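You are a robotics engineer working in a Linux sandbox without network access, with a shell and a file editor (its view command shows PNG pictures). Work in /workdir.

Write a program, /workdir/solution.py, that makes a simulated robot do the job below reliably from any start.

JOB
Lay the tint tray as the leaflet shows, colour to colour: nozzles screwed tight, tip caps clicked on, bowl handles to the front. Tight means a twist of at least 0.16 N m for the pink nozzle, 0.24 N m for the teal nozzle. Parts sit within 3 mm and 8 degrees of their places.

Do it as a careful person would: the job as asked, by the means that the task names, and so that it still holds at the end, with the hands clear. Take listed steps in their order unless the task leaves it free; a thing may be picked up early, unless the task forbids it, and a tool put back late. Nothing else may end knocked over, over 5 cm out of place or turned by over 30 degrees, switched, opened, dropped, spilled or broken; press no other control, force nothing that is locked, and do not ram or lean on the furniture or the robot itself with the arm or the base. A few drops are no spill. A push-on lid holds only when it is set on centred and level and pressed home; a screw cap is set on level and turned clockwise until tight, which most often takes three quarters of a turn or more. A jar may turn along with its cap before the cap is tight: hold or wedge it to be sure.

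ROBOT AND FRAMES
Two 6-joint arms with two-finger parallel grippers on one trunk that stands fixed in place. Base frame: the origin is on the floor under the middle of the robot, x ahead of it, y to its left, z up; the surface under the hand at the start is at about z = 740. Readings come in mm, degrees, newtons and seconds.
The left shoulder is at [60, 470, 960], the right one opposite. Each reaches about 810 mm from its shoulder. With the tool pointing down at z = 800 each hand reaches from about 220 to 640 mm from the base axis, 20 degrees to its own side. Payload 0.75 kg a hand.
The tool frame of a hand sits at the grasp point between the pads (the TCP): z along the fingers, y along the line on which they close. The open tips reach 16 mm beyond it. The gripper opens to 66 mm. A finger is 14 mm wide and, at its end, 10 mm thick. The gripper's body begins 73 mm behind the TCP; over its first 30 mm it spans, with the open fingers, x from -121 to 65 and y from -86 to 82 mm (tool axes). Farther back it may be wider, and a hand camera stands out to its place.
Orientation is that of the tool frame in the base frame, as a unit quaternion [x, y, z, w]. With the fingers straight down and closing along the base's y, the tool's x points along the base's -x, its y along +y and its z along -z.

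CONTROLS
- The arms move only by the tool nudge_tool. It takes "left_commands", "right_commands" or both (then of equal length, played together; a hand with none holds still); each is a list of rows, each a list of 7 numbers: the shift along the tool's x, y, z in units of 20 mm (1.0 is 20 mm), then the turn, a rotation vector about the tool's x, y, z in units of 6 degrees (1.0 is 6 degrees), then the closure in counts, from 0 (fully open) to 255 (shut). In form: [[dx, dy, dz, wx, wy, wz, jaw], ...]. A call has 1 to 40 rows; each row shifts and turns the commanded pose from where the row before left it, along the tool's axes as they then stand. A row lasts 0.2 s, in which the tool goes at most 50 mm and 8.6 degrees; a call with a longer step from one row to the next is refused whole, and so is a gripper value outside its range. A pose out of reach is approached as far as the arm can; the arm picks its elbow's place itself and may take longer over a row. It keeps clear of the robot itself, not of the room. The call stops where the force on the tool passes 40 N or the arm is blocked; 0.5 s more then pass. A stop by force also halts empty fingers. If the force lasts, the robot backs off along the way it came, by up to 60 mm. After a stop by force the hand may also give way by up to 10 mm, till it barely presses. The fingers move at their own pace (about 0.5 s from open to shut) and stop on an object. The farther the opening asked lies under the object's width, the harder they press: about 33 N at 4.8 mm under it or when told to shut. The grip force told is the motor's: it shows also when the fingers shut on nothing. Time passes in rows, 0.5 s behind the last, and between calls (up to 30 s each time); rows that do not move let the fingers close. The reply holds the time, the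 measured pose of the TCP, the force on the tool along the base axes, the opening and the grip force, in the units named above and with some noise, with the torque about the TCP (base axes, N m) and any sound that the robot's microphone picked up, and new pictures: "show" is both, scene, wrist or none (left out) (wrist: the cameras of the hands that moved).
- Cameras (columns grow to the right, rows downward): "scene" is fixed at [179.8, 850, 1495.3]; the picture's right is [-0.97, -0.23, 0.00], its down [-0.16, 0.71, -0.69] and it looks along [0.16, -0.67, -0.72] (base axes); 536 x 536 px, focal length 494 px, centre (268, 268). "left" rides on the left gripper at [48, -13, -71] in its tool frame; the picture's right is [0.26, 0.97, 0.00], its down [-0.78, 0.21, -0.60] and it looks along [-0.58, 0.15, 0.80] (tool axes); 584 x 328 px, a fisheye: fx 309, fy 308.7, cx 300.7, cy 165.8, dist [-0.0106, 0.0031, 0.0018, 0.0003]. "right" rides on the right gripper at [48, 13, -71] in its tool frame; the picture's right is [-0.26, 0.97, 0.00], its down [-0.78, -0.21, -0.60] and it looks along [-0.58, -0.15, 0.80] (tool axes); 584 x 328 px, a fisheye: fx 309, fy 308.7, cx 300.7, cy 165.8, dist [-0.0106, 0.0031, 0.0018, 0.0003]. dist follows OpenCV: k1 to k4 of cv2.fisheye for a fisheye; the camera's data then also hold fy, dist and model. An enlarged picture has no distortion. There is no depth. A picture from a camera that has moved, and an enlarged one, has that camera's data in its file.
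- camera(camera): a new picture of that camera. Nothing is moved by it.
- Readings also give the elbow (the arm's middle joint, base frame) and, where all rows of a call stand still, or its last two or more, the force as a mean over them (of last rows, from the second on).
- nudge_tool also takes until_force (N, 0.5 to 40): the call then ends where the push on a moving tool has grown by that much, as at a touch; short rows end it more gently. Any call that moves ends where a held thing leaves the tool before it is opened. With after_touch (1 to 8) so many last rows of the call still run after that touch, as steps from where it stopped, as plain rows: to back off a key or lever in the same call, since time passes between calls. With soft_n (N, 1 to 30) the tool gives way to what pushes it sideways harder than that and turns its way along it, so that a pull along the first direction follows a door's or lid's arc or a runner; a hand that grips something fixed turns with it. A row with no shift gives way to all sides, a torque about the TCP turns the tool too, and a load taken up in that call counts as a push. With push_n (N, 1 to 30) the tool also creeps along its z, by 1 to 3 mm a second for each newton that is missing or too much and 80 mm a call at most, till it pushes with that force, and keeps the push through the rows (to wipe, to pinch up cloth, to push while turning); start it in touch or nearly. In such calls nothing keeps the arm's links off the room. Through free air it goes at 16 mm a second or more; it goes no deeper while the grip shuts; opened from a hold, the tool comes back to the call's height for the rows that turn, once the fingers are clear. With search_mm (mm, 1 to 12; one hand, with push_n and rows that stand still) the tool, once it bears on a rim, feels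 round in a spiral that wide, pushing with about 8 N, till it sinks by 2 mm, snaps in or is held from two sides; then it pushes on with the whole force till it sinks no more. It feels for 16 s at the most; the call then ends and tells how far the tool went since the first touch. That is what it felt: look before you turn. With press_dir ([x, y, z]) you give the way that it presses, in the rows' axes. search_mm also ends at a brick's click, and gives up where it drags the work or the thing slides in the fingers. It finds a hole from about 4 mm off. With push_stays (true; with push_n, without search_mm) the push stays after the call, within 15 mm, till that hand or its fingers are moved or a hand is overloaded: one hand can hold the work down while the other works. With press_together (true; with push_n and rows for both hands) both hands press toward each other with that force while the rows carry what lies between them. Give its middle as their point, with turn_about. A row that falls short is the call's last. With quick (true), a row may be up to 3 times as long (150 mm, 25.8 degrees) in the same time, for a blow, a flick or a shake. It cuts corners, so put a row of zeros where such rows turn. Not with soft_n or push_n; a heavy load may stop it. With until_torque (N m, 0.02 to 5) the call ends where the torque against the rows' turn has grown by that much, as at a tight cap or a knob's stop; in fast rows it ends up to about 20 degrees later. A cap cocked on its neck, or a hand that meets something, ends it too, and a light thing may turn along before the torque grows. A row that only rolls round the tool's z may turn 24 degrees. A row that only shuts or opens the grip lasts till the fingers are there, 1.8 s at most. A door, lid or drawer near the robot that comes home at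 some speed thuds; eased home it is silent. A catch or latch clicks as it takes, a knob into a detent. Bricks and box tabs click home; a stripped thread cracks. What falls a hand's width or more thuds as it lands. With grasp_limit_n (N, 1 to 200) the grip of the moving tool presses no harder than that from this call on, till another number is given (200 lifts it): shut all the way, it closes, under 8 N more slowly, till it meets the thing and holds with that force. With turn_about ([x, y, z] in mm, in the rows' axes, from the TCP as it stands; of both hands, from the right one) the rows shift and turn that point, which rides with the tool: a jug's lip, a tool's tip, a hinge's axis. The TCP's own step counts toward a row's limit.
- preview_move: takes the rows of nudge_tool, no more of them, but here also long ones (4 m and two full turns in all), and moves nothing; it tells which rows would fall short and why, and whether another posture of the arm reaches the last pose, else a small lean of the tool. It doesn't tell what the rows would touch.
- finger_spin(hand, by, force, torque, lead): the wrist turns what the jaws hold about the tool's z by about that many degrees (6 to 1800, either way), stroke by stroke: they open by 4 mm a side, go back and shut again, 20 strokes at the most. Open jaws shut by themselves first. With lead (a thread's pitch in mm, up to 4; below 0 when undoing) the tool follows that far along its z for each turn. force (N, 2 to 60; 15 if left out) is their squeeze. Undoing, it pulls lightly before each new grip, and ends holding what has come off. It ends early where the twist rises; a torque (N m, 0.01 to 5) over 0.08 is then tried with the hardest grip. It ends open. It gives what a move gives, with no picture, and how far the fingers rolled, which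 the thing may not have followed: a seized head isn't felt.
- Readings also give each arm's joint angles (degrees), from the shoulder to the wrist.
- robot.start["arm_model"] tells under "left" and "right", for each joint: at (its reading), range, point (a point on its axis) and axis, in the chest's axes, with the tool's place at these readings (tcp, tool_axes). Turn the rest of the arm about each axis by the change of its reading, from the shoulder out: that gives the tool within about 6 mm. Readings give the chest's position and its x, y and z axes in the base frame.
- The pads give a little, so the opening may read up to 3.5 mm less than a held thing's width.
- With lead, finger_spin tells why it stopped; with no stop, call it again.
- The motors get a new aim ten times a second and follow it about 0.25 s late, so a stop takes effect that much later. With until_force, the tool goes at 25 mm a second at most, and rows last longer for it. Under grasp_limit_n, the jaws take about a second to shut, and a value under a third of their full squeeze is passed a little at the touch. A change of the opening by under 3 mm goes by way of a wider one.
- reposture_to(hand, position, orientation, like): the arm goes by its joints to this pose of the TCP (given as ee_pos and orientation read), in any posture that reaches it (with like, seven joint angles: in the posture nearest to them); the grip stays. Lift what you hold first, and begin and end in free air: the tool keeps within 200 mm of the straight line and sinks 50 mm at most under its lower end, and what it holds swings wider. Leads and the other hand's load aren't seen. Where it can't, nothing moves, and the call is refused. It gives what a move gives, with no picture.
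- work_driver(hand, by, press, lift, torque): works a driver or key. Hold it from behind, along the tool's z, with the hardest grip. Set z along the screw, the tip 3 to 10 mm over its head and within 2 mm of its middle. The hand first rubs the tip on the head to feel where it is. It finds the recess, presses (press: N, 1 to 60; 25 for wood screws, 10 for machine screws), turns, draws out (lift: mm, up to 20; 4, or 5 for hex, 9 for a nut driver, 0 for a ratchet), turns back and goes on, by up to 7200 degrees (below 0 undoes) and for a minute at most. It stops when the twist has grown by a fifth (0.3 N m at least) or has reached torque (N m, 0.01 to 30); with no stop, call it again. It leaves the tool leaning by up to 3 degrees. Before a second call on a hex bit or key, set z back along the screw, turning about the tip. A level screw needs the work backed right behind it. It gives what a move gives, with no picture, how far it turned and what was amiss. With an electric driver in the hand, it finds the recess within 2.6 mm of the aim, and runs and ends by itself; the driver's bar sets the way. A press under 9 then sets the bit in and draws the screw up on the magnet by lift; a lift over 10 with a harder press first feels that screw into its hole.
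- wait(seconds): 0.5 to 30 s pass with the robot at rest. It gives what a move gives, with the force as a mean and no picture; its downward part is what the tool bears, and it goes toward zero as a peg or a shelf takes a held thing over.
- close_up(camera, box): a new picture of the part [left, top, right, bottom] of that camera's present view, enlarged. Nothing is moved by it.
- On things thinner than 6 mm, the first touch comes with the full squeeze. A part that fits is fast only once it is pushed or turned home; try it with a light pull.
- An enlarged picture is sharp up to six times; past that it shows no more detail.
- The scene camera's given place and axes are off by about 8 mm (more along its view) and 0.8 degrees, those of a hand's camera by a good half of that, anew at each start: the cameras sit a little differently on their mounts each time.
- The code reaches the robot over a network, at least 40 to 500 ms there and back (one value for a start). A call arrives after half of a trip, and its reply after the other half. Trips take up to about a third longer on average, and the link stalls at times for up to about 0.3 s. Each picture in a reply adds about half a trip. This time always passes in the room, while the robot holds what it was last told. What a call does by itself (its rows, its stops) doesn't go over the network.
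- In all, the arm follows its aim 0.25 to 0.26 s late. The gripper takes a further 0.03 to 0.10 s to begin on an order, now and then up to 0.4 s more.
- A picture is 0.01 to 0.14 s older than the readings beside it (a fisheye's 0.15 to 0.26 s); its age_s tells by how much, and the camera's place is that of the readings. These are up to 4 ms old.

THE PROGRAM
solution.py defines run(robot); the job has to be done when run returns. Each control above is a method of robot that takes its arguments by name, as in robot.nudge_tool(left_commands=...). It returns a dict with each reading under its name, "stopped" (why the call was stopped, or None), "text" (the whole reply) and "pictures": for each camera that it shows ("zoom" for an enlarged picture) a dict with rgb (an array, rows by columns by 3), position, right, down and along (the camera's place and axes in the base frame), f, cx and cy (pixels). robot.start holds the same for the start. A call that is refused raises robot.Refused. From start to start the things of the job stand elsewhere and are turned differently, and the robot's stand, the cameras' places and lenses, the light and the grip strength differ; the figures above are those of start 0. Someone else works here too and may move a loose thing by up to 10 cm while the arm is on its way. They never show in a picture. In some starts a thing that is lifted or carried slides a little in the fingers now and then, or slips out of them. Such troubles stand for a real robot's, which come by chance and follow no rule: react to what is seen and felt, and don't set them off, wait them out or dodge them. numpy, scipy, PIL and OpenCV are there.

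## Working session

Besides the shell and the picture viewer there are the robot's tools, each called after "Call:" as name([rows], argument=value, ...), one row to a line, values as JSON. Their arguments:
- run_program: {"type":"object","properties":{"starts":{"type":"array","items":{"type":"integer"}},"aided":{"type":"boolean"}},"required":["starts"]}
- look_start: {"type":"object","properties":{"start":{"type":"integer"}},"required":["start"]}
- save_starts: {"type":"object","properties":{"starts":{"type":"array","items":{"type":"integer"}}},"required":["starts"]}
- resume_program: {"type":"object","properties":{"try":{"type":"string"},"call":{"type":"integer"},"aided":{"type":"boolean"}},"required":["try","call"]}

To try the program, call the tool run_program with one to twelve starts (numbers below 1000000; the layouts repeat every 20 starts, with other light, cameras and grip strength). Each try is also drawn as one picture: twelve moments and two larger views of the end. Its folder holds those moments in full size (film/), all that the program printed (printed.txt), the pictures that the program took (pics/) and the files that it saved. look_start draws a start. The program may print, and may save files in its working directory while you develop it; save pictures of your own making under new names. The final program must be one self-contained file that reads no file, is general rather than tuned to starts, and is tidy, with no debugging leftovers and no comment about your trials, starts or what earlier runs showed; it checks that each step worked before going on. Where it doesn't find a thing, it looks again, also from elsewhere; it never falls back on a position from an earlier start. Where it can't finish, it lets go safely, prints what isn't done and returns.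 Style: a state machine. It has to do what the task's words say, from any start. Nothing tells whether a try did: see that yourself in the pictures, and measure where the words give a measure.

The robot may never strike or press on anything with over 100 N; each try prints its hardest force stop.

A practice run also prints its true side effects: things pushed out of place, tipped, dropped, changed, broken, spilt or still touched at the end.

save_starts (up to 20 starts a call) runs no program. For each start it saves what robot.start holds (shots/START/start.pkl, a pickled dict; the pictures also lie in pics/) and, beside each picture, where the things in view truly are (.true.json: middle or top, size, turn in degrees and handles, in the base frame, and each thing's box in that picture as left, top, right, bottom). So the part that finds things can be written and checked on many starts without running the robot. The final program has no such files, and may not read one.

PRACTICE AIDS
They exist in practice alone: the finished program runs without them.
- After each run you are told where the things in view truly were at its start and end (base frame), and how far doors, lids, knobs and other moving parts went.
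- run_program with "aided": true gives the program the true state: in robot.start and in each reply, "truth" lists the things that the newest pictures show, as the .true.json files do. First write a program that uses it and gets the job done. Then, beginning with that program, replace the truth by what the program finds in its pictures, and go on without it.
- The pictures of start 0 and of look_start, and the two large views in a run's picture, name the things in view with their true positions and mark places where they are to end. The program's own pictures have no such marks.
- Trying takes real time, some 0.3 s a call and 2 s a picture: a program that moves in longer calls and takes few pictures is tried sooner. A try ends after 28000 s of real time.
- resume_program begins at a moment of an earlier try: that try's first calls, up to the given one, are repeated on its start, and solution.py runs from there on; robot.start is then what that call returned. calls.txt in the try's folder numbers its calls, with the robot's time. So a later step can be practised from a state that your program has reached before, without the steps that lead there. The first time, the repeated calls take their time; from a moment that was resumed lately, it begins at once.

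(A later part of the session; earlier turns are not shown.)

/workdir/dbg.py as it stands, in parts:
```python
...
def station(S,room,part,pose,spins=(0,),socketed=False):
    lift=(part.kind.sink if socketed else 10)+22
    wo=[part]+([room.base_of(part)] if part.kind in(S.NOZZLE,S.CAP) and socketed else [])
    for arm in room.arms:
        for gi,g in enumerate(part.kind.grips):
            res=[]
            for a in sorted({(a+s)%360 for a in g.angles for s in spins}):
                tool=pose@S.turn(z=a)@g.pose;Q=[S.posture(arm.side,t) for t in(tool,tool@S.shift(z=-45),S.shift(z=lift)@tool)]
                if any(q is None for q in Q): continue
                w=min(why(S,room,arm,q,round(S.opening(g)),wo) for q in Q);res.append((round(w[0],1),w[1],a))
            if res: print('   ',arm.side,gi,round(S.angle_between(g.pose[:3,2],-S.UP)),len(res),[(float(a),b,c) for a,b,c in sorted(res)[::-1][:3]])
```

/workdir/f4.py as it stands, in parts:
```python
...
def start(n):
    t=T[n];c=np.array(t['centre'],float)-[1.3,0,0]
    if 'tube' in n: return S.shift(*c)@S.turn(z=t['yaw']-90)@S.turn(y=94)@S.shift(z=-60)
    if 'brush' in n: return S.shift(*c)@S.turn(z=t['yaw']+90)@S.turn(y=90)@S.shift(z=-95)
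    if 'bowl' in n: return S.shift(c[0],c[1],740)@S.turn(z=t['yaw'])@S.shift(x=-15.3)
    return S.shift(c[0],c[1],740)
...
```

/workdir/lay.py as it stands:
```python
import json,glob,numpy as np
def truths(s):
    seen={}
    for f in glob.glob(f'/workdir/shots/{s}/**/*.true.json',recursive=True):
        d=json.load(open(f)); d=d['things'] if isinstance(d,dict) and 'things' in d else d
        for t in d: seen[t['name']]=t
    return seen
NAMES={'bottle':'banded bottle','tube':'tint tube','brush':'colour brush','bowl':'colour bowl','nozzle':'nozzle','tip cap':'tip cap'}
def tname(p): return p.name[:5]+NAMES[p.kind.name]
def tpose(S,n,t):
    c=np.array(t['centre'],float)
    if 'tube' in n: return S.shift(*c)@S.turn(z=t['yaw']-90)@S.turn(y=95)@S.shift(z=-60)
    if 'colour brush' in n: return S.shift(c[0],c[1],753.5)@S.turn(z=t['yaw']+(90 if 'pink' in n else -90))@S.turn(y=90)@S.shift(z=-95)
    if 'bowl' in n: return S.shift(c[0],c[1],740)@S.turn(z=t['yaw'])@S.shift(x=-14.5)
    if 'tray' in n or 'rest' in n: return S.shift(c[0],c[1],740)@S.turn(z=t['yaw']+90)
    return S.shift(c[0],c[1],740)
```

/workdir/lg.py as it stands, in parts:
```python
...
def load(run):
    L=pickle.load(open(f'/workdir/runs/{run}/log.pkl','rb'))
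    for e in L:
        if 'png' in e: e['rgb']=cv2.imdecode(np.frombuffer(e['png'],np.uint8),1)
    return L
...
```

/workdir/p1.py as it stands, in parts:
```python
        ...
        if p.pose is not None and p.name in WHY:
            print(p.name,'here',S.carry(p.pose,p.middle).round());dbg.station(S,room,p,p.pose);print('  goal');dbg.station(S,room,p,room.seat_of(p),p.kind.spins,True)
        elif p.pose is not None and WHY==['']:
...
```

```bash
cd /workdir && sed -i 's/for a,b,c in sorted(res)\[::-1\]\[:3\]/for a,b,c in sorted(res)[::-1][:2]/' dbg.py && sed -i "s/;print('  goal');dbg.station(S,room,p,room.seat_of(p),p.kind.spins,True)/;os.environ.get('GOAL') and dbg.station(S,room,p,room.seat_of(p),p.kind.spins,True)/" p1.py; export OMP_NUM_THREADS=1 OPENBLAS_NUM_THREADS=1; (WHY="pink brush,teal brush" timeout 500 python p1.py 14 7 > /tmp/o1 2>&1 & WHY="pink tube" timeout 500 python p1.py 0 > /tmp/o2 2>&1; wait); cat /tmp/o1 /tmp/o2 | cut -c1-110
```

```text
START 14 [420.  47.]
pink brush here [577.  85. 753.]
    left 3 90 3 [(-26.4, 'wrist-pink tip cap', 30), (-29.4, 'wrist-pink bottle', 60)]
    left 4 105 5 [(-19.8, 'rail-pink nozzle', 15), (-22.6, 'wrist-pink tip cap', 30)]
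    left 5 120 4 [(-14.5, 'rail-pink tube', 0), (-19.9, 'rail-pink tube', 15)]
    left 6 135 4 [(-17.2, 'rail-pink tube', 0), (-19.6, 'rail-pink tube', 30)]
    left 9 90 3 [(-31.2, 'wrist-pink tip cap', 210), (-32.6, 'wrist-pink bottle', 240)]
    left 10 105 4 [(-20.0, 'rail-pink bottle', 210), (-20.0, 'rail-pink bottle', 195)]
    left 11 120 5 [(-14.5, 'rail-pink tube', 180), (-19.9, 'rail-pink tube', 195)]
    left 12 135 4 [(-17.2, 'rail-pink tube', 180), (-19.8, 'rail-pink tube', 210)]
teal brush here [634.  61. 753.]
    left 0 55 1 [(-7.1, 'rail-pink tube', 330)]
    left 1 65 2 [(-16.9, 'rail-pink bottle', 330), (-36.8, 'rail-table', 300)]
    left 2 75 1 [(-36.0, 'wrist-pink nozzle', 300)]
    left 7 60 3 [(-15.9, 'rail-pink bottle', 150), (-37.7, 'rail-table', 120)]
    left 8 75 2 [(-35.2, 'wrist-pink tip cap', 135), (-35.9, 'wrist-pink nozzle', 120)]
START 7 [472.  57.]
pink brush here [639. 143. 753.]
    left 3 90 4 [(-19.4, 'rail-pink bottle', 30), (-25.1, 'wrist-pink nozzle', 45)]
    left 4 105 4 [(-20.0, 'rail-pink tube', 30), (-32.4, 'wrist-pink tube', 45)]
    left 5 120 2 [(-14.6, 'rail-pink tube', 15), (-17.1, 'rail-pink tube', 30)]
    left 6 135 4 [(-3.3, 'rail-tray', 15), (-16.1, 'rail-tray', 30)]
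    left 9 90 3 [(-19.8, 'rail-pink tube', 210), (-30.2, 'wrist-pink tube', 240)]
    left 10 105 4 [(-19.7, 'rail-pink tube', 195), (-20.0, 'rail-pink tube', 210)]
    left 11 120 2 [(-9.9, 'rail-pink tube', 195), (-16.4, 'rail-tray', 210)]
    left 12 135 5 [(-7.5, 'bracket-table', 195), (-16.1, 'rail-tray', 210)]
teal brush here [695. 117. 753.]
    left 0 55 1 [(-19.9, 'rail-table', 315)]
    left 2 75 1 [(-35.6, 'wrist-pink tube', 300)]
START 0 [331. 198.]
pink tube here [223. -71. 750.]
    left 3 90 1 [(-29.2, 'rail-platform', 0)]
    left 4 105 1 [(-32.7, 'rail-platform', 0)]
    left 5 120 1 [(-34.5, 'rail-platform', 0)]
    left 6 135 1 [(-34.5, 'rail-platform', 0)]
    left 9 90 1 [(-29.6, 'rail-platform', 180)]
    left 10 105 1 [(-33.4, 'rail-platform', 180)]
    left 11 120 1 [(-34.9, 'rail-platform', 180)]
    left 12 135 1 [(-34.7, 'rail-platform', 180)]
    left 16 90 1 [(-29.4, 'rail-platform', 0)]
    left 20 90 2 [(-33.0, 'rail-platform', 0), (-34.5, 'rail-platform', 15)]
    left 21 105 3 [(-14.7, 'rail-platform', 345), (-33.3, 'rail-platform', 0)]
    left 22 120 3 [(-17.5, 'rail-platform', 345), (-34.5, 'rail-platform', 0)]
    left 23 135 2 [(-21.5, 'rail-platform', 345), (-33.7, 'rail-platform', 0)]
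    left 26 90 2 [(-16.1, 'rail-platform', 165), (-33.7, 'rail-platform', 180)]
    left 27 105 2 [(-14.8, 'rail-platform', 165), (-34.7, 'rail-platform', 180)]
    left 28 120 2 [(-18.1, 'rail-platform', 165), (-34.2, 'rail-platform', 180)]
    left 29 135 2 [(-22.6, 'rail-platform', 165), (-33.6, 'rail-platform', 180)]
    right 0 55 1 [(-34.7, 'rail-platform', 0)]
    right 1 65 1 [(-34.6, 'rail-platform', 0)]
    right 2 75 1 [(-34.2, 'rail-platform', 0)]
    right 3 90 1 [(-29.2, 'rail-platform', 0)]
    right 4 105 1 [(-32.7, 'rail-platform', 0)]
    right 5 120 1 [(-34.5, 'rail-platform', 0)]
    right 7 60 1 [(-33.9, 'rail-platform', 180)]
    right 8 75 1 [(-33.4, 'rail-platform', 180)]
    right 9 90 1 [(-29.6, 'rail-platform', 180)]
    right 10 105 1 [(-33.4, 'rail-platform', 180)]
    right 11 120 1 [(-34.9, 'rail-platform', 180)]
    right 13 55 1 [(-34.8, 'rail-platform', 0)]
    right 14 65 1 [(-35.0, 'rail-platform', 0)]
    right 15 75 1 [(-34.5, 'rail-platform', 0)]
    right 16 90 1 [(-29.4, 'rail-platform', 0)]
    right 17 55 2 [(-34.7, 'rail-platform', 0), (-40.6, 'wrist-shelf', 345)]
    right 18 65 2 [(-32.3, 'link-shelf', 345), (-34.3, 'rail-platform', 0)]
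    right 19 75 3 [(-19.6, 'rail-platform', 345), (-32.2, 'rail-platform', 0)]
    right 20 90 2 [(-16.5, 'rail-platform', 345), (-33.0, 'rail-platform', 0)]
    right 21 105 2 [(-14.7, 'rail-platform', 345), (-33.3, 'rail-platform', 0)]
    right 22 120 2 [(-17.5, 'rail-platform', 345), (-34.5, 'rail-platform', 0)]
    right 24 60 2 [(-33.3, 'rail-platform', 180), (-41.8, 'wrist-shelf', 165)]
    right 25 75 3 [(-19.5, 'rail-platform', 165), (-34.3, 'rail-platform', 195)]
    right 26 90 3 [(-16.1, 'rail-platform', 165), (-33.7, 'rail-platform', 180)]
    right 27 105 3 [(-14.8, 'rail-platform', 165), (-34.3, 'rail-platform', 195)]
    right 28 120 3 [(-18.1, 'rail-platform', 165), (-34.2, 'rail-platform', 195)]
    right 31 15 1 [(-69.7, 'link-shelf', 0)]
    right 32 30 1 [(-39.0, 'rail-shelf', 0)]
    right 33 45 1 [(-39.1, 'rail-shelf', 0)]
```

```bash
cd /workdir && python - <<'E'
import pickle
d=pickle.load(open('shots/0/start.pkl','rb'))
m=d['arm_model']
for s in('left','right'):
    js=m[s]['joints'] if 'joints' in m[s] else m[s]
    print(s,[(j['at'],j['range']) for j in js] if isinstance(js,list) else js)
print([k for k in d if k!='pictures'])
from lg import *
L=load('008_start14');print([e['gap'] for e in L if e['tag']=='fingers'])
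E
head -c 700 runs/008_start14/calls.txt; tail -3 runs/008_start14/calls.txt | cut -c1-200
```

```text
left {'at': [41.6, 11.95, 0.0, 88.41, -0.04, 80.36, 41.46], 'range': [[-175.0, 175.0], [-104.0, 70.0], [0.0, 0.0], [2.0, 178.0], [-175.0, 175.0], [-105.0, 126.0], [-175.0, 175.0]], 'point': [[60.0, 470.0, -48.0], [60.0, 470.0, 0.0], [60.0, 470.0, 0.0], [150.0, 390.1, 281.2], [297.2, 259.5, 245.2], [370.7, 194.1, 227.2], [369.8, 195.1, 122.5]], 'axis': [[0.0, 0.0, -1.0], [0.6639, 0.7478, 0.0], [0.0, 0.0, 0.0], [0.6639, 0.7478, 0.0], [-0.7356, 0.6531, 0.1798], [0.664, 0.7477, 0.0007], [0.009, -0.0089, 0.9999]], 'slides': [False, False, False, False, False, False, False], 'tcp': [369.0, 195.9, 27.5], 'tool_axes': [[-1.0, 0.0017, 0.0082], [0.0018, 1.0, 0.0089], [-0.0082, 0.0089, -0.9999]]}
right {'at': [60.47, 15.46, 0.0, 85.81, 0.08, 79.45, 60.17], 'range': [[-175.0, 175.0], [-104.0, 70.0], [0.0, 0.0], [2.0, 178.0], [-175.0, 175.0], [-105.0, 126.0], [-175.0, 175.0]], 'point': [[60.0, -470.0, -48.1], [60.0, -470.0, 0.0], [60.0, -470.0, 0.0], [127.7, -350.5, 273.3], [224.4, -179.8, 234.2], [272.7, -94.5, 214.6], [271.9, -95.6, 109.9]], 'axis': [[0.0, 0.0, 1.0], [-0.8701, 0.4928, 0.0], [0.0, 0.0, 0.0], [-0.8701, 0.4928, 0.0], [0.4833, 0.8533, -0.1954], [-0.87, 0.4931, 0.0014], [-0.0074, -0.0102, -0.9999]], 'slides': [False, False, False, False, False, False, False], 'tcp': [271.3, -96.5, 14.9], 'tool_axes': [[-1.0, -0.0041, 0.0066], [-0.0042, 0.9999, -0.0102], [-0.0066, -0.0102, -0.9999]]}
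['stopped', 'text', 'time_s', 'left_ee_pos', 'left_orientation', 'left_contact_force', 'left_ft_torque', 'left_finger_gap', 'left_finger_force', 'left_joint angles', 'left_elbow', 'right_ee_pos', 'right_orientation', 'right_contact_force', 'right_ft_torque', 'right_finger_gap', 'right_finger_force', 'right_joint angles', 'right_elbow', 'chest position', 'chest axes', 'arm_model']
[65.6, 40.2, 19.7, 0.0]
1 0.9 s reposture_to
2 1.7 s reposture_to
3 4.5 s nudge_tool
4 6.2 s nudge_tool
5 13.7 s nudge_tool
6 13.8 s close_up
7 18.5 s nudge_tool
8 18.6 s close_up
9 22.2 s nudge_tool
10 22.3 s close_up
11 25.5 s nudge_tool
12 25.7 s close_up
13 29.4 s nudge_tool
14 29.5 s close_up
15 34.0 s nudge_tool
16 34.1 s close_up
17 37.5 s nudge_tool
18 37.6 s close_up
19 43.6 s nudge_tool
20 43.7 s close_up
21 49.3 s nudge_tool
22 54.0 s nudge_tool
23 54.1 s close_up
24 59.4 s nudge_tool
25 59.5 s close_up
26 63.0 s nudge_tool
27 63.1 s close_up
28 66.2 s nudge_tool
29 66.3 s close_up
30 69.3 s nudge_tool
31 69.5 s close_up
32 73.2 s nudge_tool
33 73.3 s close_up
34 76.5 s nudge_tool
35 76.7 s close_up
36 8188 395.2 s nudge_tool
189 395.3 s close_up
190 395.6 s close_up
```

```bash
cd /workdir && ls && ls src runs && wc -l src/*.py && cat mk.sh && cat src/a_geom.py
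```

```text
dbg.py
dev.py
exp
f1.py
f2.py
f3.py
f4.py
f5.py
fit0.py
lay.py
lg.py
lib0.py
mk.sh
mont.py
obs1.pkl
p1.py
pics
r1.py
runs
shots
solution.py
src
start0
tab.py
runs:
002_start1
003_start7
004_start0
005_start14
005_start2
005_start3
006_start0
006_start23
007_start2
008_start14

src:
a_geom.py
b_view.py
base0.py
c_shapes.py
c_shapes0.py
d_arm.py
d_parts.py
e_room.py
f_plan.py
  159 src/a_geom.py
  262 src/b_view.py
   83 src/base0.py
  134 src/c_shapes.py
   23 src/c_shapes0.py
  184 src/d_arm.py
   86 src/d_parts.py
  117 src/e_room.py
  122 src/f_plan.py
 1170 total
cat src/a_geom.py src/b_view.py src/c_shapes.py src/d_parts.py src/e_room.py src/f_plan.py > lib0.py
"""Lays the tint tray: bottles, nozzles, tip caps, tubes, brushes and bowls, in the leaflet's order.

Units are mm, degrees and newtons; poses are 4 x 4 matrices in the base frame.
"""
import functools
import itertools

import cv2
import numpy as np
from scipy.ndimage import gaussian_filter1d
from scipy.optimize import least_squares
from scipy.spatial import ConvexHull, cKDTree
from scipy.spatial.distance import cdist
from scipy.spatial.transform import Rotation

# ---------------------------------------------------------------- geometry

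UP = np.array([0.0, 0.0, 1.0])


def norm(v):
    return float(np.linalg.norm(v))


def unit(v):
    return np.asarray(v, float) / max(norm(v), 1e-9)


def wrap(angle):
    return (angle + 180.0) % 360.0 - 180.0


def angle_between(a, b):
    return float(np.degrees(np.arccos(np.clip(unit(a) @ unit(b), -1.0, 1.0))))


def frame(rotation=None, place=(0, 0, 0)):
    pose = np.eye(4)
    if rotation is not None:
        pose[:3, :3] = rotation
    pose[:3, 3] = place
    return pose


def shift(x=0.0, y=0.0, z=0.0):
    return frame(None, (x, y, z))


def turn(x=0.0, y=0.0, z=0.0):
    """The pose of a turn, given as a rotation vector."""
    return frame(cv2.Rodrigues(np.radians([float(x), float(y), float(z)]))[0])


def turn_of(pose):
    return np.degrees(Rotation.from_matrix(pose[:3, :3]).as_rotvec())


def invert(pose):
    return frame(pose[:3, :3].T, -pose[:3, :3].T @ pose[:3, 3])


def carry(pose, points):
    return np.asarray(points, float) @ pose[:3, :3].T + pose[:3, 3]


def step(x):
    """The pose of three shifts and three turns."""
    return shift(*x[:3]) @ turn(*x[3:6])


def step_of(pose):
    return np.r_[pose[:3, 3], turn_of(pose)]


def blend(a, b, t):
    return a @ step(step_of(invert(a) @ b) * t)


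def heading(v):
    return float(np.degrees(np.arctan2(v[1], v[0])))


def squared_up(rotation):
    u, _, vt = np.linalg.svd(rotation)
    return u @ vt


# ---------------------------------------------------------------- the arms' kinematics

SHOULDER = {"left": np.array([60.0, 470.0, 960.0]), "right": np.array([60.0, -470.0, 960.0])}
UPPER_ARM = np.array([59.55, 0.0, 300.0])
FOREARM = 300.0
HAND = 199.7
JOINT_LOW = np.array([-150.0, -95.0, 20.0, -160.0, 12.0, -168.0])
JOINT_HIGH = np.array([150.0, 68.0, 160.0, 160.0, 120.0, 168.0])


def _about_z(angle):
    c, s = np.cos(np.radians(angle)), np.sin(np.radians(angle))
    return np.array([[c, -s, 0.0], [s, c, 0.0], [0.0, 0.0, 1.0]])


def _about_y(angle):
    c, s = np.cos(np.radians(angle)), np.sin(np.radians(angle))
    return np.array([[c, 0.0, s], [0.0, 1.0, 0.0], [-s, 0.0, c]])


def links(side, q):
    """The elbow, the wrist and the tool's pose at the joint angles q."""
    waist = _about_z(q[0])
    elbow = SHOULDER[side] + waist @ _about_y(q[1]) @ UPPER_ARM
    forearm = waist @ _about_y(q[1] + q[2])
    wrist = elbow + FOREARM * forearm[:, 2]
    tool = forearm @ _about_z(-q[3]) @ _about_y(q[4]) @ _about_z(-q[5])
    return elbow, wrist, frame(tool, wrist + HAND * tool[:, 2])


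def forward(side, q):
    return links(side, q)[2]


def backward(side, pose):
    """The joint angles, elbow up, that give this pose of the tool; None beyond the arm's reach."""
    w = pose[:3, 3] - HAND * pose[:3, 2] - SHOULDER[side]
    upper = norm(UPPER_ARM)
    crook = np.arctan2(UPPER_ARM[0], UPPER_ARM[2])
    cosine = (w @ w - upper ** 2 - FOREARM ** 2) / (2 * upper * FOREARM)
    if abs(cosine) > 1:
        return None
    bend = np.arccos(cosine)
    lean = np.arctan2(np.hypot(w[0], w[1]), w[2]) - np.arctan2(FOREARM * np.sin(bend), upper + FOREARM * cosine)
    q0, q1, q2 = np.degrees([np.arctan2(w[1], w[0]), lean - crook, bend + crook])
    m = (_about_z(q0) @ _about_y(q1 + q2)).T @ pose[:3, :3]
    hand = [-np.arctan2(m[1, 2], m[0, 2]), np.arccos(np.clip(m[2, 2], -1, 1)), -np.arctan2(m[2, 1], -m[2, 0])]
    return np.r_[q0, q1, q2, np.degrees(hand)]


def posture(side, pose):
    """As backward, but only well inside the joints' ranges and away from singular postures."""
    q = backward(side, pose)
    return q if q is not None and (q > JOINT_LOW).all() and (q < JOINT_HIGH).all() else None


def jacobian(side, q):
    """The tool's shift (mm) and turn (degrees), in base axes, for one degree of each joint."""
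    pose = forward(side, q)
    columns = []
    for change in np.eye(6) * 0.01:
        moved = forward(side, q + change)
        spin = moved[:3, :3] @ pose[:3, :3].T
        columns.append(np.r_[moved[:3, 3] - pose[:3, 3], np.degrees([spin[2, 1], spin[0, 2], spin[1, 0]])] / 0.01)
    return np.array(columns).T


def pointing(place, yaw, lean=0.0):
    """The tool pointing down, leaning by `lean` toward the heading `yaw`, its camera behind."""
    return shift(*place) @ turn(z=yaw) @ turn(y=180.0 - lean)
```

```bash
cd /workdir && cat src/b_view.py
```

```text
# ---------------------------------------------------------------- pictures and outlines

PINK, TEAL, DARK, PLAIN = 1, -1, 2, 0


def camera_pose(picture):
    axes = np.c_[picture["right"], picture["down"], picture["along"]]
    return frame(squared_up(axes), picture["position"])


class View:
    """A picture and the pose of the camera that took it."""

    def __init__(self, picture, pose=None):
        self.given = camera_pose(picture)
        self.pose = self.given if pose is None else pose
        self.focal = np.array([picture["f"], picture.get("fy", picture["f"])], float)
        self.centre = np.array([picture["cx"], picture["cy"]], float)
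        self.dist = picture["dist"] if picture.get("model") == "fisheye" else None
        self.doubt = 0.7
        self.rgb = picture["rgb"]
        self.size = np.array(self.rgb.shape[1::-1], float)
        colour = self.rgb.astype(np.float32)
        self.redness = colour[..., 0] - colour[..., 1]
        self.whiteness = np.ascontiguousarray(colour.min(axis=2))
        hue = self.redness / (np.maximum(colour[..., 0], colour[..., 1]) + 12.0)
        self.tint = np.clip((hue - 0.17) / 0.08, 0, 1) - np.clip((-hue - 0.30) / 0.12, 0, 1)

    def pixels(self, local):
        """The pixels of points that are given in the camera's own axes."""
        if self.dist is None:
            return self.centre + self.focal * local[..., :2] / np.maximum(local[..., 2:], 1e-3)
        radius = np.hypot(local[..., 0], local[..., 1]) + 1e-9
        angle = np.arctan2(radius, local[..., 2])
        bent = angle * np.polyval(np.r_[self.dist[::-1], 1.0], angle ** 2)
        return self.centre + self.focal * local[..., :2] * (bent / radius)[..., None]

    def project(self, points):
        return self.pixels(carry(invert(self.pose), points))

    def on_level(self, pixels, height):
        """The points at this height that an undistorted picture shows at these pixels."""
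        flat = (np.atleast_2d(pixels) - self.centre) / self.focal
        rays = np.c_[flat, np.ones(len(flat))] @ self.pose[:3, :3].T
        return self.pose[:3, 3] + rays * ((height - self.pose[2, 3]) / np.minimum(rays[:, 2], -1e-3))[:, None]

    def inside(self, pixels, margin=3.0):
        return ((pixels > margin) & (pixels < self.size - margin)).all(axis=-1)

    def box_around(self, points, margin):
        pixels = self.project(points)
        low = np.clip(pixels.min(axis=0) - margin, 0, self.size - 30)
        high = np.clip(pixels.max(axis=0) + margin, low + 30, self.size)
        return [int(v) for v in np.r_[low, high]]


def sample(image, pixels):
    grid = (pixels - 0.5).astype(np.float32)
    return cv2.remap(image, grid[..., 0], grid[..., 1], cv2.INTER_LINEAR, borderMode=cv2.BORDER_REPLICATE)


def depth_inside(polygon, pixels):
    """How far the pixels lie inside a convex polygon; below zero outside."""
    edge = np.roll(polygon, -1, axis=0) - polygon
    normal = np.c_[edge[:, 1], -edge[:, 0]] / (np.linalg.norm(edge, axis=1)[:, None] + 1e-9)
    return ((polygon * normal).sum(axis=1) - pixels @ normal.T).min(axis=1)


class Patch:
    """A convex piece of a thing as one view shows it, with the rims of its bore, if it has one."""

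    def __init__(self, view, pose, piece, slack):
        self.piece, self.colour, self.slack = piece, piece.colour, slack
        self.to_piece = invert(pose)
        eye = carry(self.to_piece, view.pose[:3, 3])
        self.front = piece.faces[piece.faces @ np.r_[eye, 1.0] > 0]
        self.loops = [self._loop(view, invert(view.pose) @ pose, points) for points in [piece.points] + piece.bore]
        self.low, self.high = self.loops[0][1].min(axis=0), self.loops[0][1].max(axis=0)

    @staticmethod
    def _loop(view, to_camera, points):
        pixels = view.pixels(carry(to_camera, points))
        order = cv2.convexHull(pixels.astype(np.float32), returnPoints=False).ravel()
        return points[order], pixels[order]

    def covers(self, pixels, margin):
        """Which pixels it fills, or misses by less than the margin."""
        filled = ((pixels > self.low - margin) & (pixels < self.high + margin)).all(axis=1)
        if filled.any():
            filled &= depth_inside(self.loops[0][1], pixels) > -margin
            if len(self.loops) > 1:
                filled &= ~np.all([depth_inside(rim, pixels) > margin for _, rim in self.loops[1:]], axis=0)
        return filled

    def behind(self, points):
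        """Which of these points of the room it cannot hide, since it lies behind them."""
        return (carry(self.to_piece, points) @ self.front[:, :3].T + self.front[:, 3] > -0.3).any(axis=1)

    def hides(self, points, pixels):
        hidden = self.covers(pixels, self.slack)
        if len(self.loops) > 1:
            hidden &= depth_inside(self.loops[-1][1], pixels) < self.slack
        return hidden & ~self.behind(points) if hidden.any() else hidden

    def border(self, spacing):
        """Points along the outline: in the thing's frame, as pixels, and their outward normals."""
        found = []
        for k, (points, pixels) in enumerate(self.loops):
            edge = np.roll(pixels, -1, axis=0) - pixels
            length = np.linalg.norm(edge, axis=1) + 1e-9
            run = np.r_[0.0, np.cumsum(length)]
            count = int(np.clip(run[-1] / spacing, 16, 160))
            at = (np.arange(count) + 0.5) * run[-1] / count
            i = np.searchsorted(run, at) - 1
            t = ((at - run[i]) / length[i])[:, None]
            spot = pixels[i] + edge[i] * t
            normal = np.c_[edge[i, 1], -edge[i, 0]] / length[i, None] * (-1 if k else 1)
            keep = np.ones(count, bool)
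            for m, (_, rim) in enumerate(self.loops):
                if k and m and m != k:
                    keep &= depth_inside(rim, spot) > 1.0
            point = points[i] * (1 - t) + np.roll(points, -1, axis=0)[i] * t
            found.append((point[keep], spot[keep], normal[keep]))
        return [np.concatenate(column) for column in zip(*found)]


def patches(view, pose, pieces, slack=0.0):
    """The pieces that lie in front of the camera and in its picture."""
    ahead = invert(view.pose)[2] @ pose
    found = [Patch(view, pose, piece, slack) for piece in pieces if (piece.points @ ahead[:3] + ahead[3]).max() > 30]
    return [patch for patch in found if (patch.high > 0).all() and (patch.low < view.size).all()]


def outline(view, pose, pieces, others=(), spacing=6.0):
    """The visible colour borders of a thing: its points, their pixels, their normals and colours."""
    own = patches(view, pose, pieces)
    found = [(np.zeros((0, 3)), np.zeros((0, 2)), np.zeros((0, 2)), np.zeros(0))]
    for patch in own:
        point, spot, normal = patch.border(spacing)
        colour, place = np.full(len(point), patch.colour), carry(pose, point)
        rest = [other for other in own if other is not patch]
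        if patch.colour == PLAIN:
            for other in rest:
                if other.colour in (PINK, TEAL):
                    joint = other.piece.distance(point) < 0.2
                    colour[joint & other.covers(spot + 2.0 * normal, -1.0) & other.behind(place)] = other.colour
            normal = -normal
        elif patch.colour != DARK and not patch.piece.bore:
            inward = patch.piece.points.mean(axis=0) - point
            place = carry(pose, point + 1.2 * inward / np.linalg.norm(inward, axis=1)[:, None])
        keep = view.inside(spot) & (colour != PLAIN)
        for other in rest + list(others):
            if not keep.any():
                break
            if other.colour == patch.colour != PLAIN:
                keep &= ~other.covers(spot + 2.0 * normal, other.slack + 0.5)
            keep &= ~other.hides(place, spot - 2.0 * normal)
        found.append((point[keep], spot[keep], normal[keep], colour[keep]))
    return [np.concatenate(column) for column in zip(*found)]


def find_edges(view, spot, normal, colour, reach):
    """How far along each normal the picture's colour border lies, and whether there is one."""
    offsets = np.arange(-reach - 3.0, reach + 4.0)
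    pixels = spot[:, None] + normal[:, None] * offsets[None, :, None]
    dark = (colour == DARK)[:, None]
    profile = np.where(dark, -sample(view.whiteness, pixels), sample(view.redness, pixels) * colour[:, None])
    fall = -gaussian_filter1d(profile, 1.0, axis=1, order=1)[:, 2:-2]
    inner, outer, offsets = profile[:, 1:-5], profile[:, 5:-1], offsets[2:-2]
    peak = (fall[:, 1:-1] >= fall[:, :-2]) & (fall[:, 1:-1] > fall[:, 2:])
    peak &= np.where(dark, inner > 0.9 * outer, (inner > 12) & (outer < 0.55 * inner + 2))
    merit = np.where(peak, np.minimum(fall[:, 1:-1], 15) * np.exp(-0.5 * (offsets[1:-1] / (0.8 * reach)) ** 2), 0)
    k, rows = merit.argmax(axis=1) + 1, np.arange(len(spot))
    before, top, after = fall[rows, k - 1], fall[rows, k], fall[rows, k + 1]
    offset = offsets[k] + 0.5 * (before - after) / np.minimum(before - 2 * top + after, -1e-6)
    return offset, (merit.max(axis=1) > 2) & view.inside(spot + normal * offset[:, None])


class Fit:
    """A thing's pose, fitted to its outline in one or more views.

    `spread` is how far each of the pose's three shifts and three turns, in the axes of `about`,
    is expected to be off; a zero holds it fast. Each view may be off by its own `doubt` besides.
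    """

    def __init__(self, views, pieces, pose, spread, about=None, others=None, reaches=(12, 8, 5, 3, 3)):
        self.views, self.pieces = views, pieces
        self.others = others or [()] * len(views)
        self.about = pose if about is None else about
        self.rest = invert(self.about) @ pose
        doubts = [view.doubt if len(views) > 1 else 0.0 for view in views]
        self.prior = 1.0 / np.maximum(np.r_[spread, np.repeat(doubts, 3)], 1e-4) ** 2
        self.x = np.zeros(len(self.prior))
        self.information = np.zeros((len(self.x), len(self.x)))
        self.found, self.expected = np.zeros(len(views), int), np.zeros(len(views), int)
        for reach in reaches:
            self._round(reach)
        self.pose = self.about @ step(self.x[:6]) @ self.rest
        self.count = int(self.found.sum())
        self.support = self.count / max(self.expected.sum(), 1)

    def seen_in(self, k, change=0.0):
        """The pose as view k alone has it."""
        return self.about @ step(self.x[:6] + np.r_[self.x[6 + 3 * k:9 + 3 * k], 0, 0, 0] + change) @ self.rest

    def doubt_at(self, point):
        """How unsure the place of this point of the thing is."""
        slope = np.c_[np.eye(3), np.radians(np.cross(np.eye(3), carry(self.rest, point)).T)]
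        return float(np.sqrt(np.trace(slope @ np.linalg.inv(self.information + np.diag(self.prior))[:6, :6] @ slope.T)))

    def _round(self, reach):
        error, slope, source = np.zeros(0), np.zeros((0, len(self.x))), np.zeros(0, int)
        for k, (view, others) in enumerate(zip(self.views, self.others)):
            point, spot, normal, colour = outline(view, self.seen_in(k), self.pieces, others)
            self.expected[k] = len(point)
            if len(point):
                offset, good = find_edges(view, spot, normal, colour, reach)
                here, *near = [(view.project(carry(self.seen_in(k, change), point[good])) * normal[good]).sum(axis=1)
                               for change in np.r_[np.zeros((1, 6)), np.eye(6) * 0.01]]
                rows = np.zeros((good.sum(), len(self.x)))
                rows[:, :6] = (np.array(near) - here).T / 0.01
                rows[:, 6 + 3 * k:9 + 3 * k] = rows[:, :3]
                error, slope, source = np.r_[error, -offset[good]], np.r_[slope, rows], np.r_[source, [k] * len(rows)]
        scale, change = max(0.7, reach / 4.0), np.zeros(len(self.x))
        for _ in range(4):
            weight = 0.25 / (scale ** 2 + (error + slope @ change) ** 2)
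            self.information = slope.T @ (slope * weight[:, None])
            change = -np.linalg.solve(self.information + np.diag(self.prior), slope.T @ (weight * error) + self.prior * self.x)
        self.x = self.x + change
        self.found = np.bincount(source[np.abs(error + slope @ change) < 1.6].astype(int), minlength=len(self.views))


def match_roughly(view, pose, pieces, reach):
    """The pose that slides, turns and scales a thing's outline onto its colours in the picture."""
    point, spot, normal, colour = outline(view, pose, pieces, spacing=12.0)
    if len(point) < 12:
        return pose
    tint = np.pad(cv2.GaussianBlur(view.tint, (0, 0), 2), 1)
    across, down = (grid.ravel() for grid in np.meshgrid(*[np.arange(-reach, reach + 1, 3)] * 2))

    def tint_at(pixels):
        rows = np.clip(pixels[:, 1:] + down + 1, 0, tint.shape[0] - 1).astype(int)
        return tint[rows, np.clip(pixels[:, :1] + across + 1, 0, tint.shape[1] - 1).astype(int)]

    best, target, middle = -1.0, spot, spot.mean(axis=0)
    for roll in (-6, -3, 0, 3, 6):
        for size in (0.94, 1.0, 1.06):
            moved = middle + (spot - middle) @ turn(z=roll)[:2, :2].T * size
            merit = (colour[:, None] * (tint_at(moved - 3 * normal) - tint_at(moved + 4 * normal))).mean(axis=0)
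            k = merit.argmax()
            if merit[k] > best:
                best, target = merit[k], moved + [across[k], down[k]]

    def placed(x):
        return view.pose @ step(x) @ invert(view.pose) @ pose

    def misses(x):
        return np.r_[(view.project(carry(placed(x), point)) - target).ravel() / 10, x[:3] / 6, x[3:] / 4]

    return placed(least_squares(misses, np.zeros(6)).x)
```

```bash
cd /workdir && cat src/c_shapes.py src/d_parts.py
```

```text
# ---------------------------------------------------------------- shapes

TABLE = 740.0
FLOOR = 7.2
FINGERTIP = 16.5


def ring(radius, z, x=0.0, y=0.0, across=None):
    angle = np.arange(32) * 2 * np.pi / 32
    return np.c_[x + radius * np.cos(angle), y + (across or radius) * np.sin(angle), np.full(32, z)]


def oblong(xs, ys, z):
    return np.array([[xs[0], ys[0], z], [xs[1], ys[0], z], [xs[1], ys[1], z], [xs[0], ys[1], z]], float)


def dotted(line, spacing):
    """Points at most `spacing` apart along a line through the given points."""
    run = np.r_[0.0, np.cumsum(np.linalg.norm(np.diff(line, axis=0), axis=1) + 1e-9)]
    at = np.linspace(0, run[-1], int(run[-1] / spacing) + 2)
    return np.stack([np.interp(at, run, column) for column in line.T], axis=1)


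class Piece:
    """A convex piece of one colour, spanned by a stack of sections; `bore` holds the rims of a hole through it."""

    def __init__(self, colour, *sections, bore=()):
        self.colour, self.sections, self.bore = colour, sections, list(bore)
        self.points = np.concatenate(sections)
        self.faces = self._faces()

    def skin(self, spacing):
        """Points all over its walls."""
        loops = [self.sections[0]]
        for low, high in zip(self.sections, self.sections[1:]):
            count = int(np.linalg.norm(high - low, axis=1).max() / spacing) + 1
            loops += [low + (high - low) * (i + 1) / count for i in range(count)]
        return np.concatenate([dotted(np.r_[loop, loop[:1]], spacing)[1:] for loop in loops])

    def distance(self, points):
        return (points @ self.faces[:, :3].T + self.faces[:, 3]).max(axis=1)

    def _faces(self):
        """The planes of a plain solid round it: normals and offsets."""
        middle = self.points.mean(axis=0)
        few = np.concatenate([section[::max(1, len(section) // 8)] for section in self.sections])
        normals = np.unique(ConvexHull(few - middle).equations[:, :3].round(2), axis=0)
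        return np.c_[normals, -(self.points @ normals.T).max(axis=0)]


def turned(colour, *profile):
    return Piece(colour, *[ring(radius, z) for radius, z in profile])


def block(colour, xs, ys, zs):
    return Piece(colour, oblong(xs, ys, zs[0]), oblong(xs, ys, zs[1]))


def bottle_shape(colour):
    return [turned(PLAIN, (20.5, 0), (22, 2), (22, 66)), turned(colour, (22.1, 66), (22.1, 87)),
            turned(PLAIN, (22.1, 87), (11.5, 100)), turned(PLAIN, (11.5, 100), (11.5, 114)),
            turned(DARK, (8.45, 113.9), (8.45, 114))]


def nozzle_shape(colour):
    return [turned(colour, (15.45, 0), (15.45, 16.9), (14.7, 17.9)), turned(colour, (11, 17.9), (5.9, 31)),
            turned(colour, (5.9, 31), (5.65, 38)), turned(PLAIN, (2.8, 38), (2.8, 46), (1.3, 50))]


def cap_shape(colour):
    return [turned(colour, (6.05, 0), (6.05, 17), (5.2, 18))]


def tube_shape(colour):
    def section(z):
        t = (z - 24) / 96
        return ring(12.2 - 10.7 * t, z, across=12.2 + 6.6 * t)

    return [turned(PLAIN, (8, 0), (9, 1), (9, 20)), Piece(PLAIN, ring(9, 20), section(24), section(38)),
            Piece(colour, section(38), section(111)), Piece(PLAIN, section(111), section(120))]


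def brush_shape(colour):
    def section(half, z):
        return oblong((-3, 3), (-half, half), z)

    return [turned(colour, (1, 0), (3.35, 12), (3.35, 107)), Piece(colour, section(3.9, 107), section(7.8, 133.7)),
            Piece(colour, section(7.8, 133.7), section(19.7, 150.8), section(19.7, 164.3)),
            block(PLAIN, (-2, 2), (-19, 19), (164.3, 190))]


def bowl_shape(colour):
    return [turned(colour, (35.5, 0), (35.5, 13)), turned(colour, (35.5, 13), (45.6, 27), (50.5, 40), (53.9, 51.6)),
            block(colour, (53, 81.2), (-11.2, 11.2), (44.4, 51))]


def rest_shape():
    return [block(PLAIN, (-45, 45), (y - 5, y + 5), (0, 10)) for y in (-40, 40)] + [block(PLAIN, (-6, 6), (-35, 35), (0, 4))]


def hand_shape(side, gap):
    pieces = []
    for way in (-1, 1):
        levels = [((-22, 20), 7, 28, -70), ((-31, 28), 6, 29, -42), ((-24, 18), 4, 24, -22), ((-1.5, 9), 0, 3, FINGERTIP)]
        pieces.append(Piece(PLAIN, *[oblong(xs, way * (gap / 2 + np.array([inner, outer])), z) for xs, inner, outer, z in levels]))
    camera = 13 if side == "right" else -13
    return pieces + [block(PLAIN, (-30, 30), (-86, 86), (-100, -68)), block(PLAIN, (-38, 36), (-32, 32), (-220, -100)),
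                     block(PLAIN, (30, 66), (camera - 14, camera + 14), (-89, -62)),
                     Piece(PLAIN, oblong((-66, -38), (-26, 26), -137), oblong((-121, -38), (-26, 26), -112),
                           oblong((-109, -100), (-26, 26), -88))]


#                     x, y of the pink one, outer radius, bore, mouth, height
SOCKETS = {"bottle": (62.0, 36.0, 26.9, 23.0, 24.8, 32.2),
           "tube": (66.0, 92.0, 13.4, 9.55, 11.55, 25.3),
           "brush": (60.0, 140.0, 8.9, 4.05, 6.0, 52.0),
           "bowl": (-38.0, 80.0, 41.1, 37.1, 38.85, 18.2)}


def tray_shape():
    pieces = []
    for x, y, outer, bore, mouth, top in SOCKETS.values():
        for colour in (PINK, TEAL):
            rims = [ring(radius, z, x, y * colour) for radius, z in ((bore, FLOOR), (bore, top - 3), (mouth, top))]
            pieces.append(Piece(colour, ring(outer, FLOOR, x, y * colour), ring(outer, top, x, y * colour), bore=rims))
    return pieces


TRAY_RIM = ([block(PLAIN, (x - 3, x + 3), (-165, 165), (0, 15)) for x in (-97, 97)]
            + [block(PLAIN, (-100, 100), (y - 3, y + 3), (0, 15)) for y in (-162, 162)])
NOZZLE_SEAT = 100.0
CAP_SEAT = 38.0


# ---------------------------------------------------------------- the parts and the ways to hold them

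ALL_ROUND = tuple(range(0, 360, 15))
EITHER_WAY = (0, 180)


class Grip:
    """A way to hold a part: the tool's pose in the part's frame, to be turned about its axis by one of `angles`."""

    def __init__(self, pose, width, angles, cost):
        self.pose, self.width, self.angles, self.cost = pose, width, angles, cost


def grips_across(height, past, width, leans, angles=ALL_ROUND, cost=0.0, pad=4.0):
    """Grips across the part's axis at this height, the tips reaching `past` it.

    A lean of 0 is from the top; above 0 the camera is on the side of the part's foot.
    """
    return [Grip(pointing((0, 0, height), 0, lean) @ shift(-pad, 0, past - FINGERTIP), width, angles, cost + min(abs(lean), 90) / 90)
            for lean in leans]


def rim_grips():
    wall = shift(51.0, 0, 42.5)
    return [Grip(wall @ turn(y=tilt) @ pointing((0, 0, 0), yaw, lean) @ shift(-4, 0, -8), 3.0, ALL_ROUND[3:-2], abs(lean) / 60)
            for tilt in (16,) for yaw in (90, -90) for lean in (-15, 0, 15, 30)]


def lying(height, pitch=0.0, at=0.0):
    """The pose of a part on its side, head along x, with the point `at` on its axis `height` over the ground."""
    return shift(z=height) @ turn(y=90 + pitch) @ shift(z=-at)


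class Kind:
    """What the pink and the teal part of one kind share.

    `spins` are the turns about its axis that suit its place, `sink` is how deep it goes into or
    onto that place, and `rests` are the poses in which it stays on level ground.
    """

    def __init__(self, name, shape, grips, spins, sink, rests):
        self.name, self.shape, self.grips, self.spins, self.sink, self.rests = name, shape, grips, spins, sink, rests


UPRIGHT = np.eye(4)
SIDELONG = (55, 65, 75, 90, 105, 120, 135, -60, -75, -90, -105, -120, -135)
ASKEW = (0, 15, 165, 180, 195, 345)
BOTTLE = Kind("bottle", bottle_shape, grips_across(72, 11, 44, (-15, 0, 15, 30, 45) + SIDELONG), ALL_ROUND, 25,
              [UPRIGHT, lying(22, at=60)])
NOZZLE = Kind("nozzle", nozzle_shape,
              grips_across(10.5, 8, 31, (-15, 0, 15, 30), pad=2.5) + grips_across(11.5, 6, 31, (40, 50), cost=0.3)
              + grips_across(9, 7, 31, SIDELONG, cost=0.6),
              ALL_ROUND, 14, [UPRIGHT, lying(15.5, at=15), lying(15.5, 23, at=17)])
CAP = Kind("tip cap", cap_shape,
           grips_across(11, 7, 12, (-15, 0, 15, 30, 40, 50)) + grips_across(10, 3.5, 12, (65, 75, 90, 105, 120, -60, -75, -90, -120), cost=0.6)
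           + grips_across(9, 5, 12, (135, 150, 165), cost=0.6),
           ALL_ROUND, 12, [UPRIGHT, lying(6, at=9), shift(z=18) @ turn(x=180)])
TUBE = Kind("tube", tube_shape,
            grips_across(52, 7, 28, SIDELONG, EITHER_WAY, 0.1) + grips_across(66, 6, 30, SIDELONG[:4], EITHER_WAY, 0.2)
            + grips_across(45, 3.5, 27, SIDELONG, ASKEW, 0.7) + grips_across(98, 10, 34, (0, 15, 30, 45), EITHER_WAY),
            (90, 270), 18, [lying(10.3, 5, at=60)])
BRUSH = Kind("brush", brush_shape,
             grips_across(96, 6.5, 6.7, SIDELONG) + grips_across(96, 1.8, 6.7, (60, 75, 90, -75), EITHER_WAY, 0.8)
             + grips_across(157, 8, 39, (0, 15, 30, 45), EITHER_WAY),
             EITHER_WAY, 45, [lying(13.5, at=107), lying(3.4, at=107)])
BOWL = Kind("bowl", bowl_shape, rim_grips(), (180,), 11, [UPRIGHT])


class Thing:
    """A thing and where it is believed to be; `grip` is its pose in the frame of the tool that holds it."""

    def __init__(self, name, pieces, kind=None, colour=PLAIN):
        self.name, self.pieces, self.kind, self.colour = name, pieces, kind, colour
        self.skin = np.concatenate([piece.skin(5.0) for piece in pieces])
        self.middle = (self.skin.min(axis=0) + self.skin.max(axis=0)) / 2
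        self.pose = None
        self.grip = None
        self.seated = False

    def points(self, pose=None):
        return carry(self.pose if pose is None else pose, self.skin)

    def centre(self):
        return carry(self.pose, self.middle)
```

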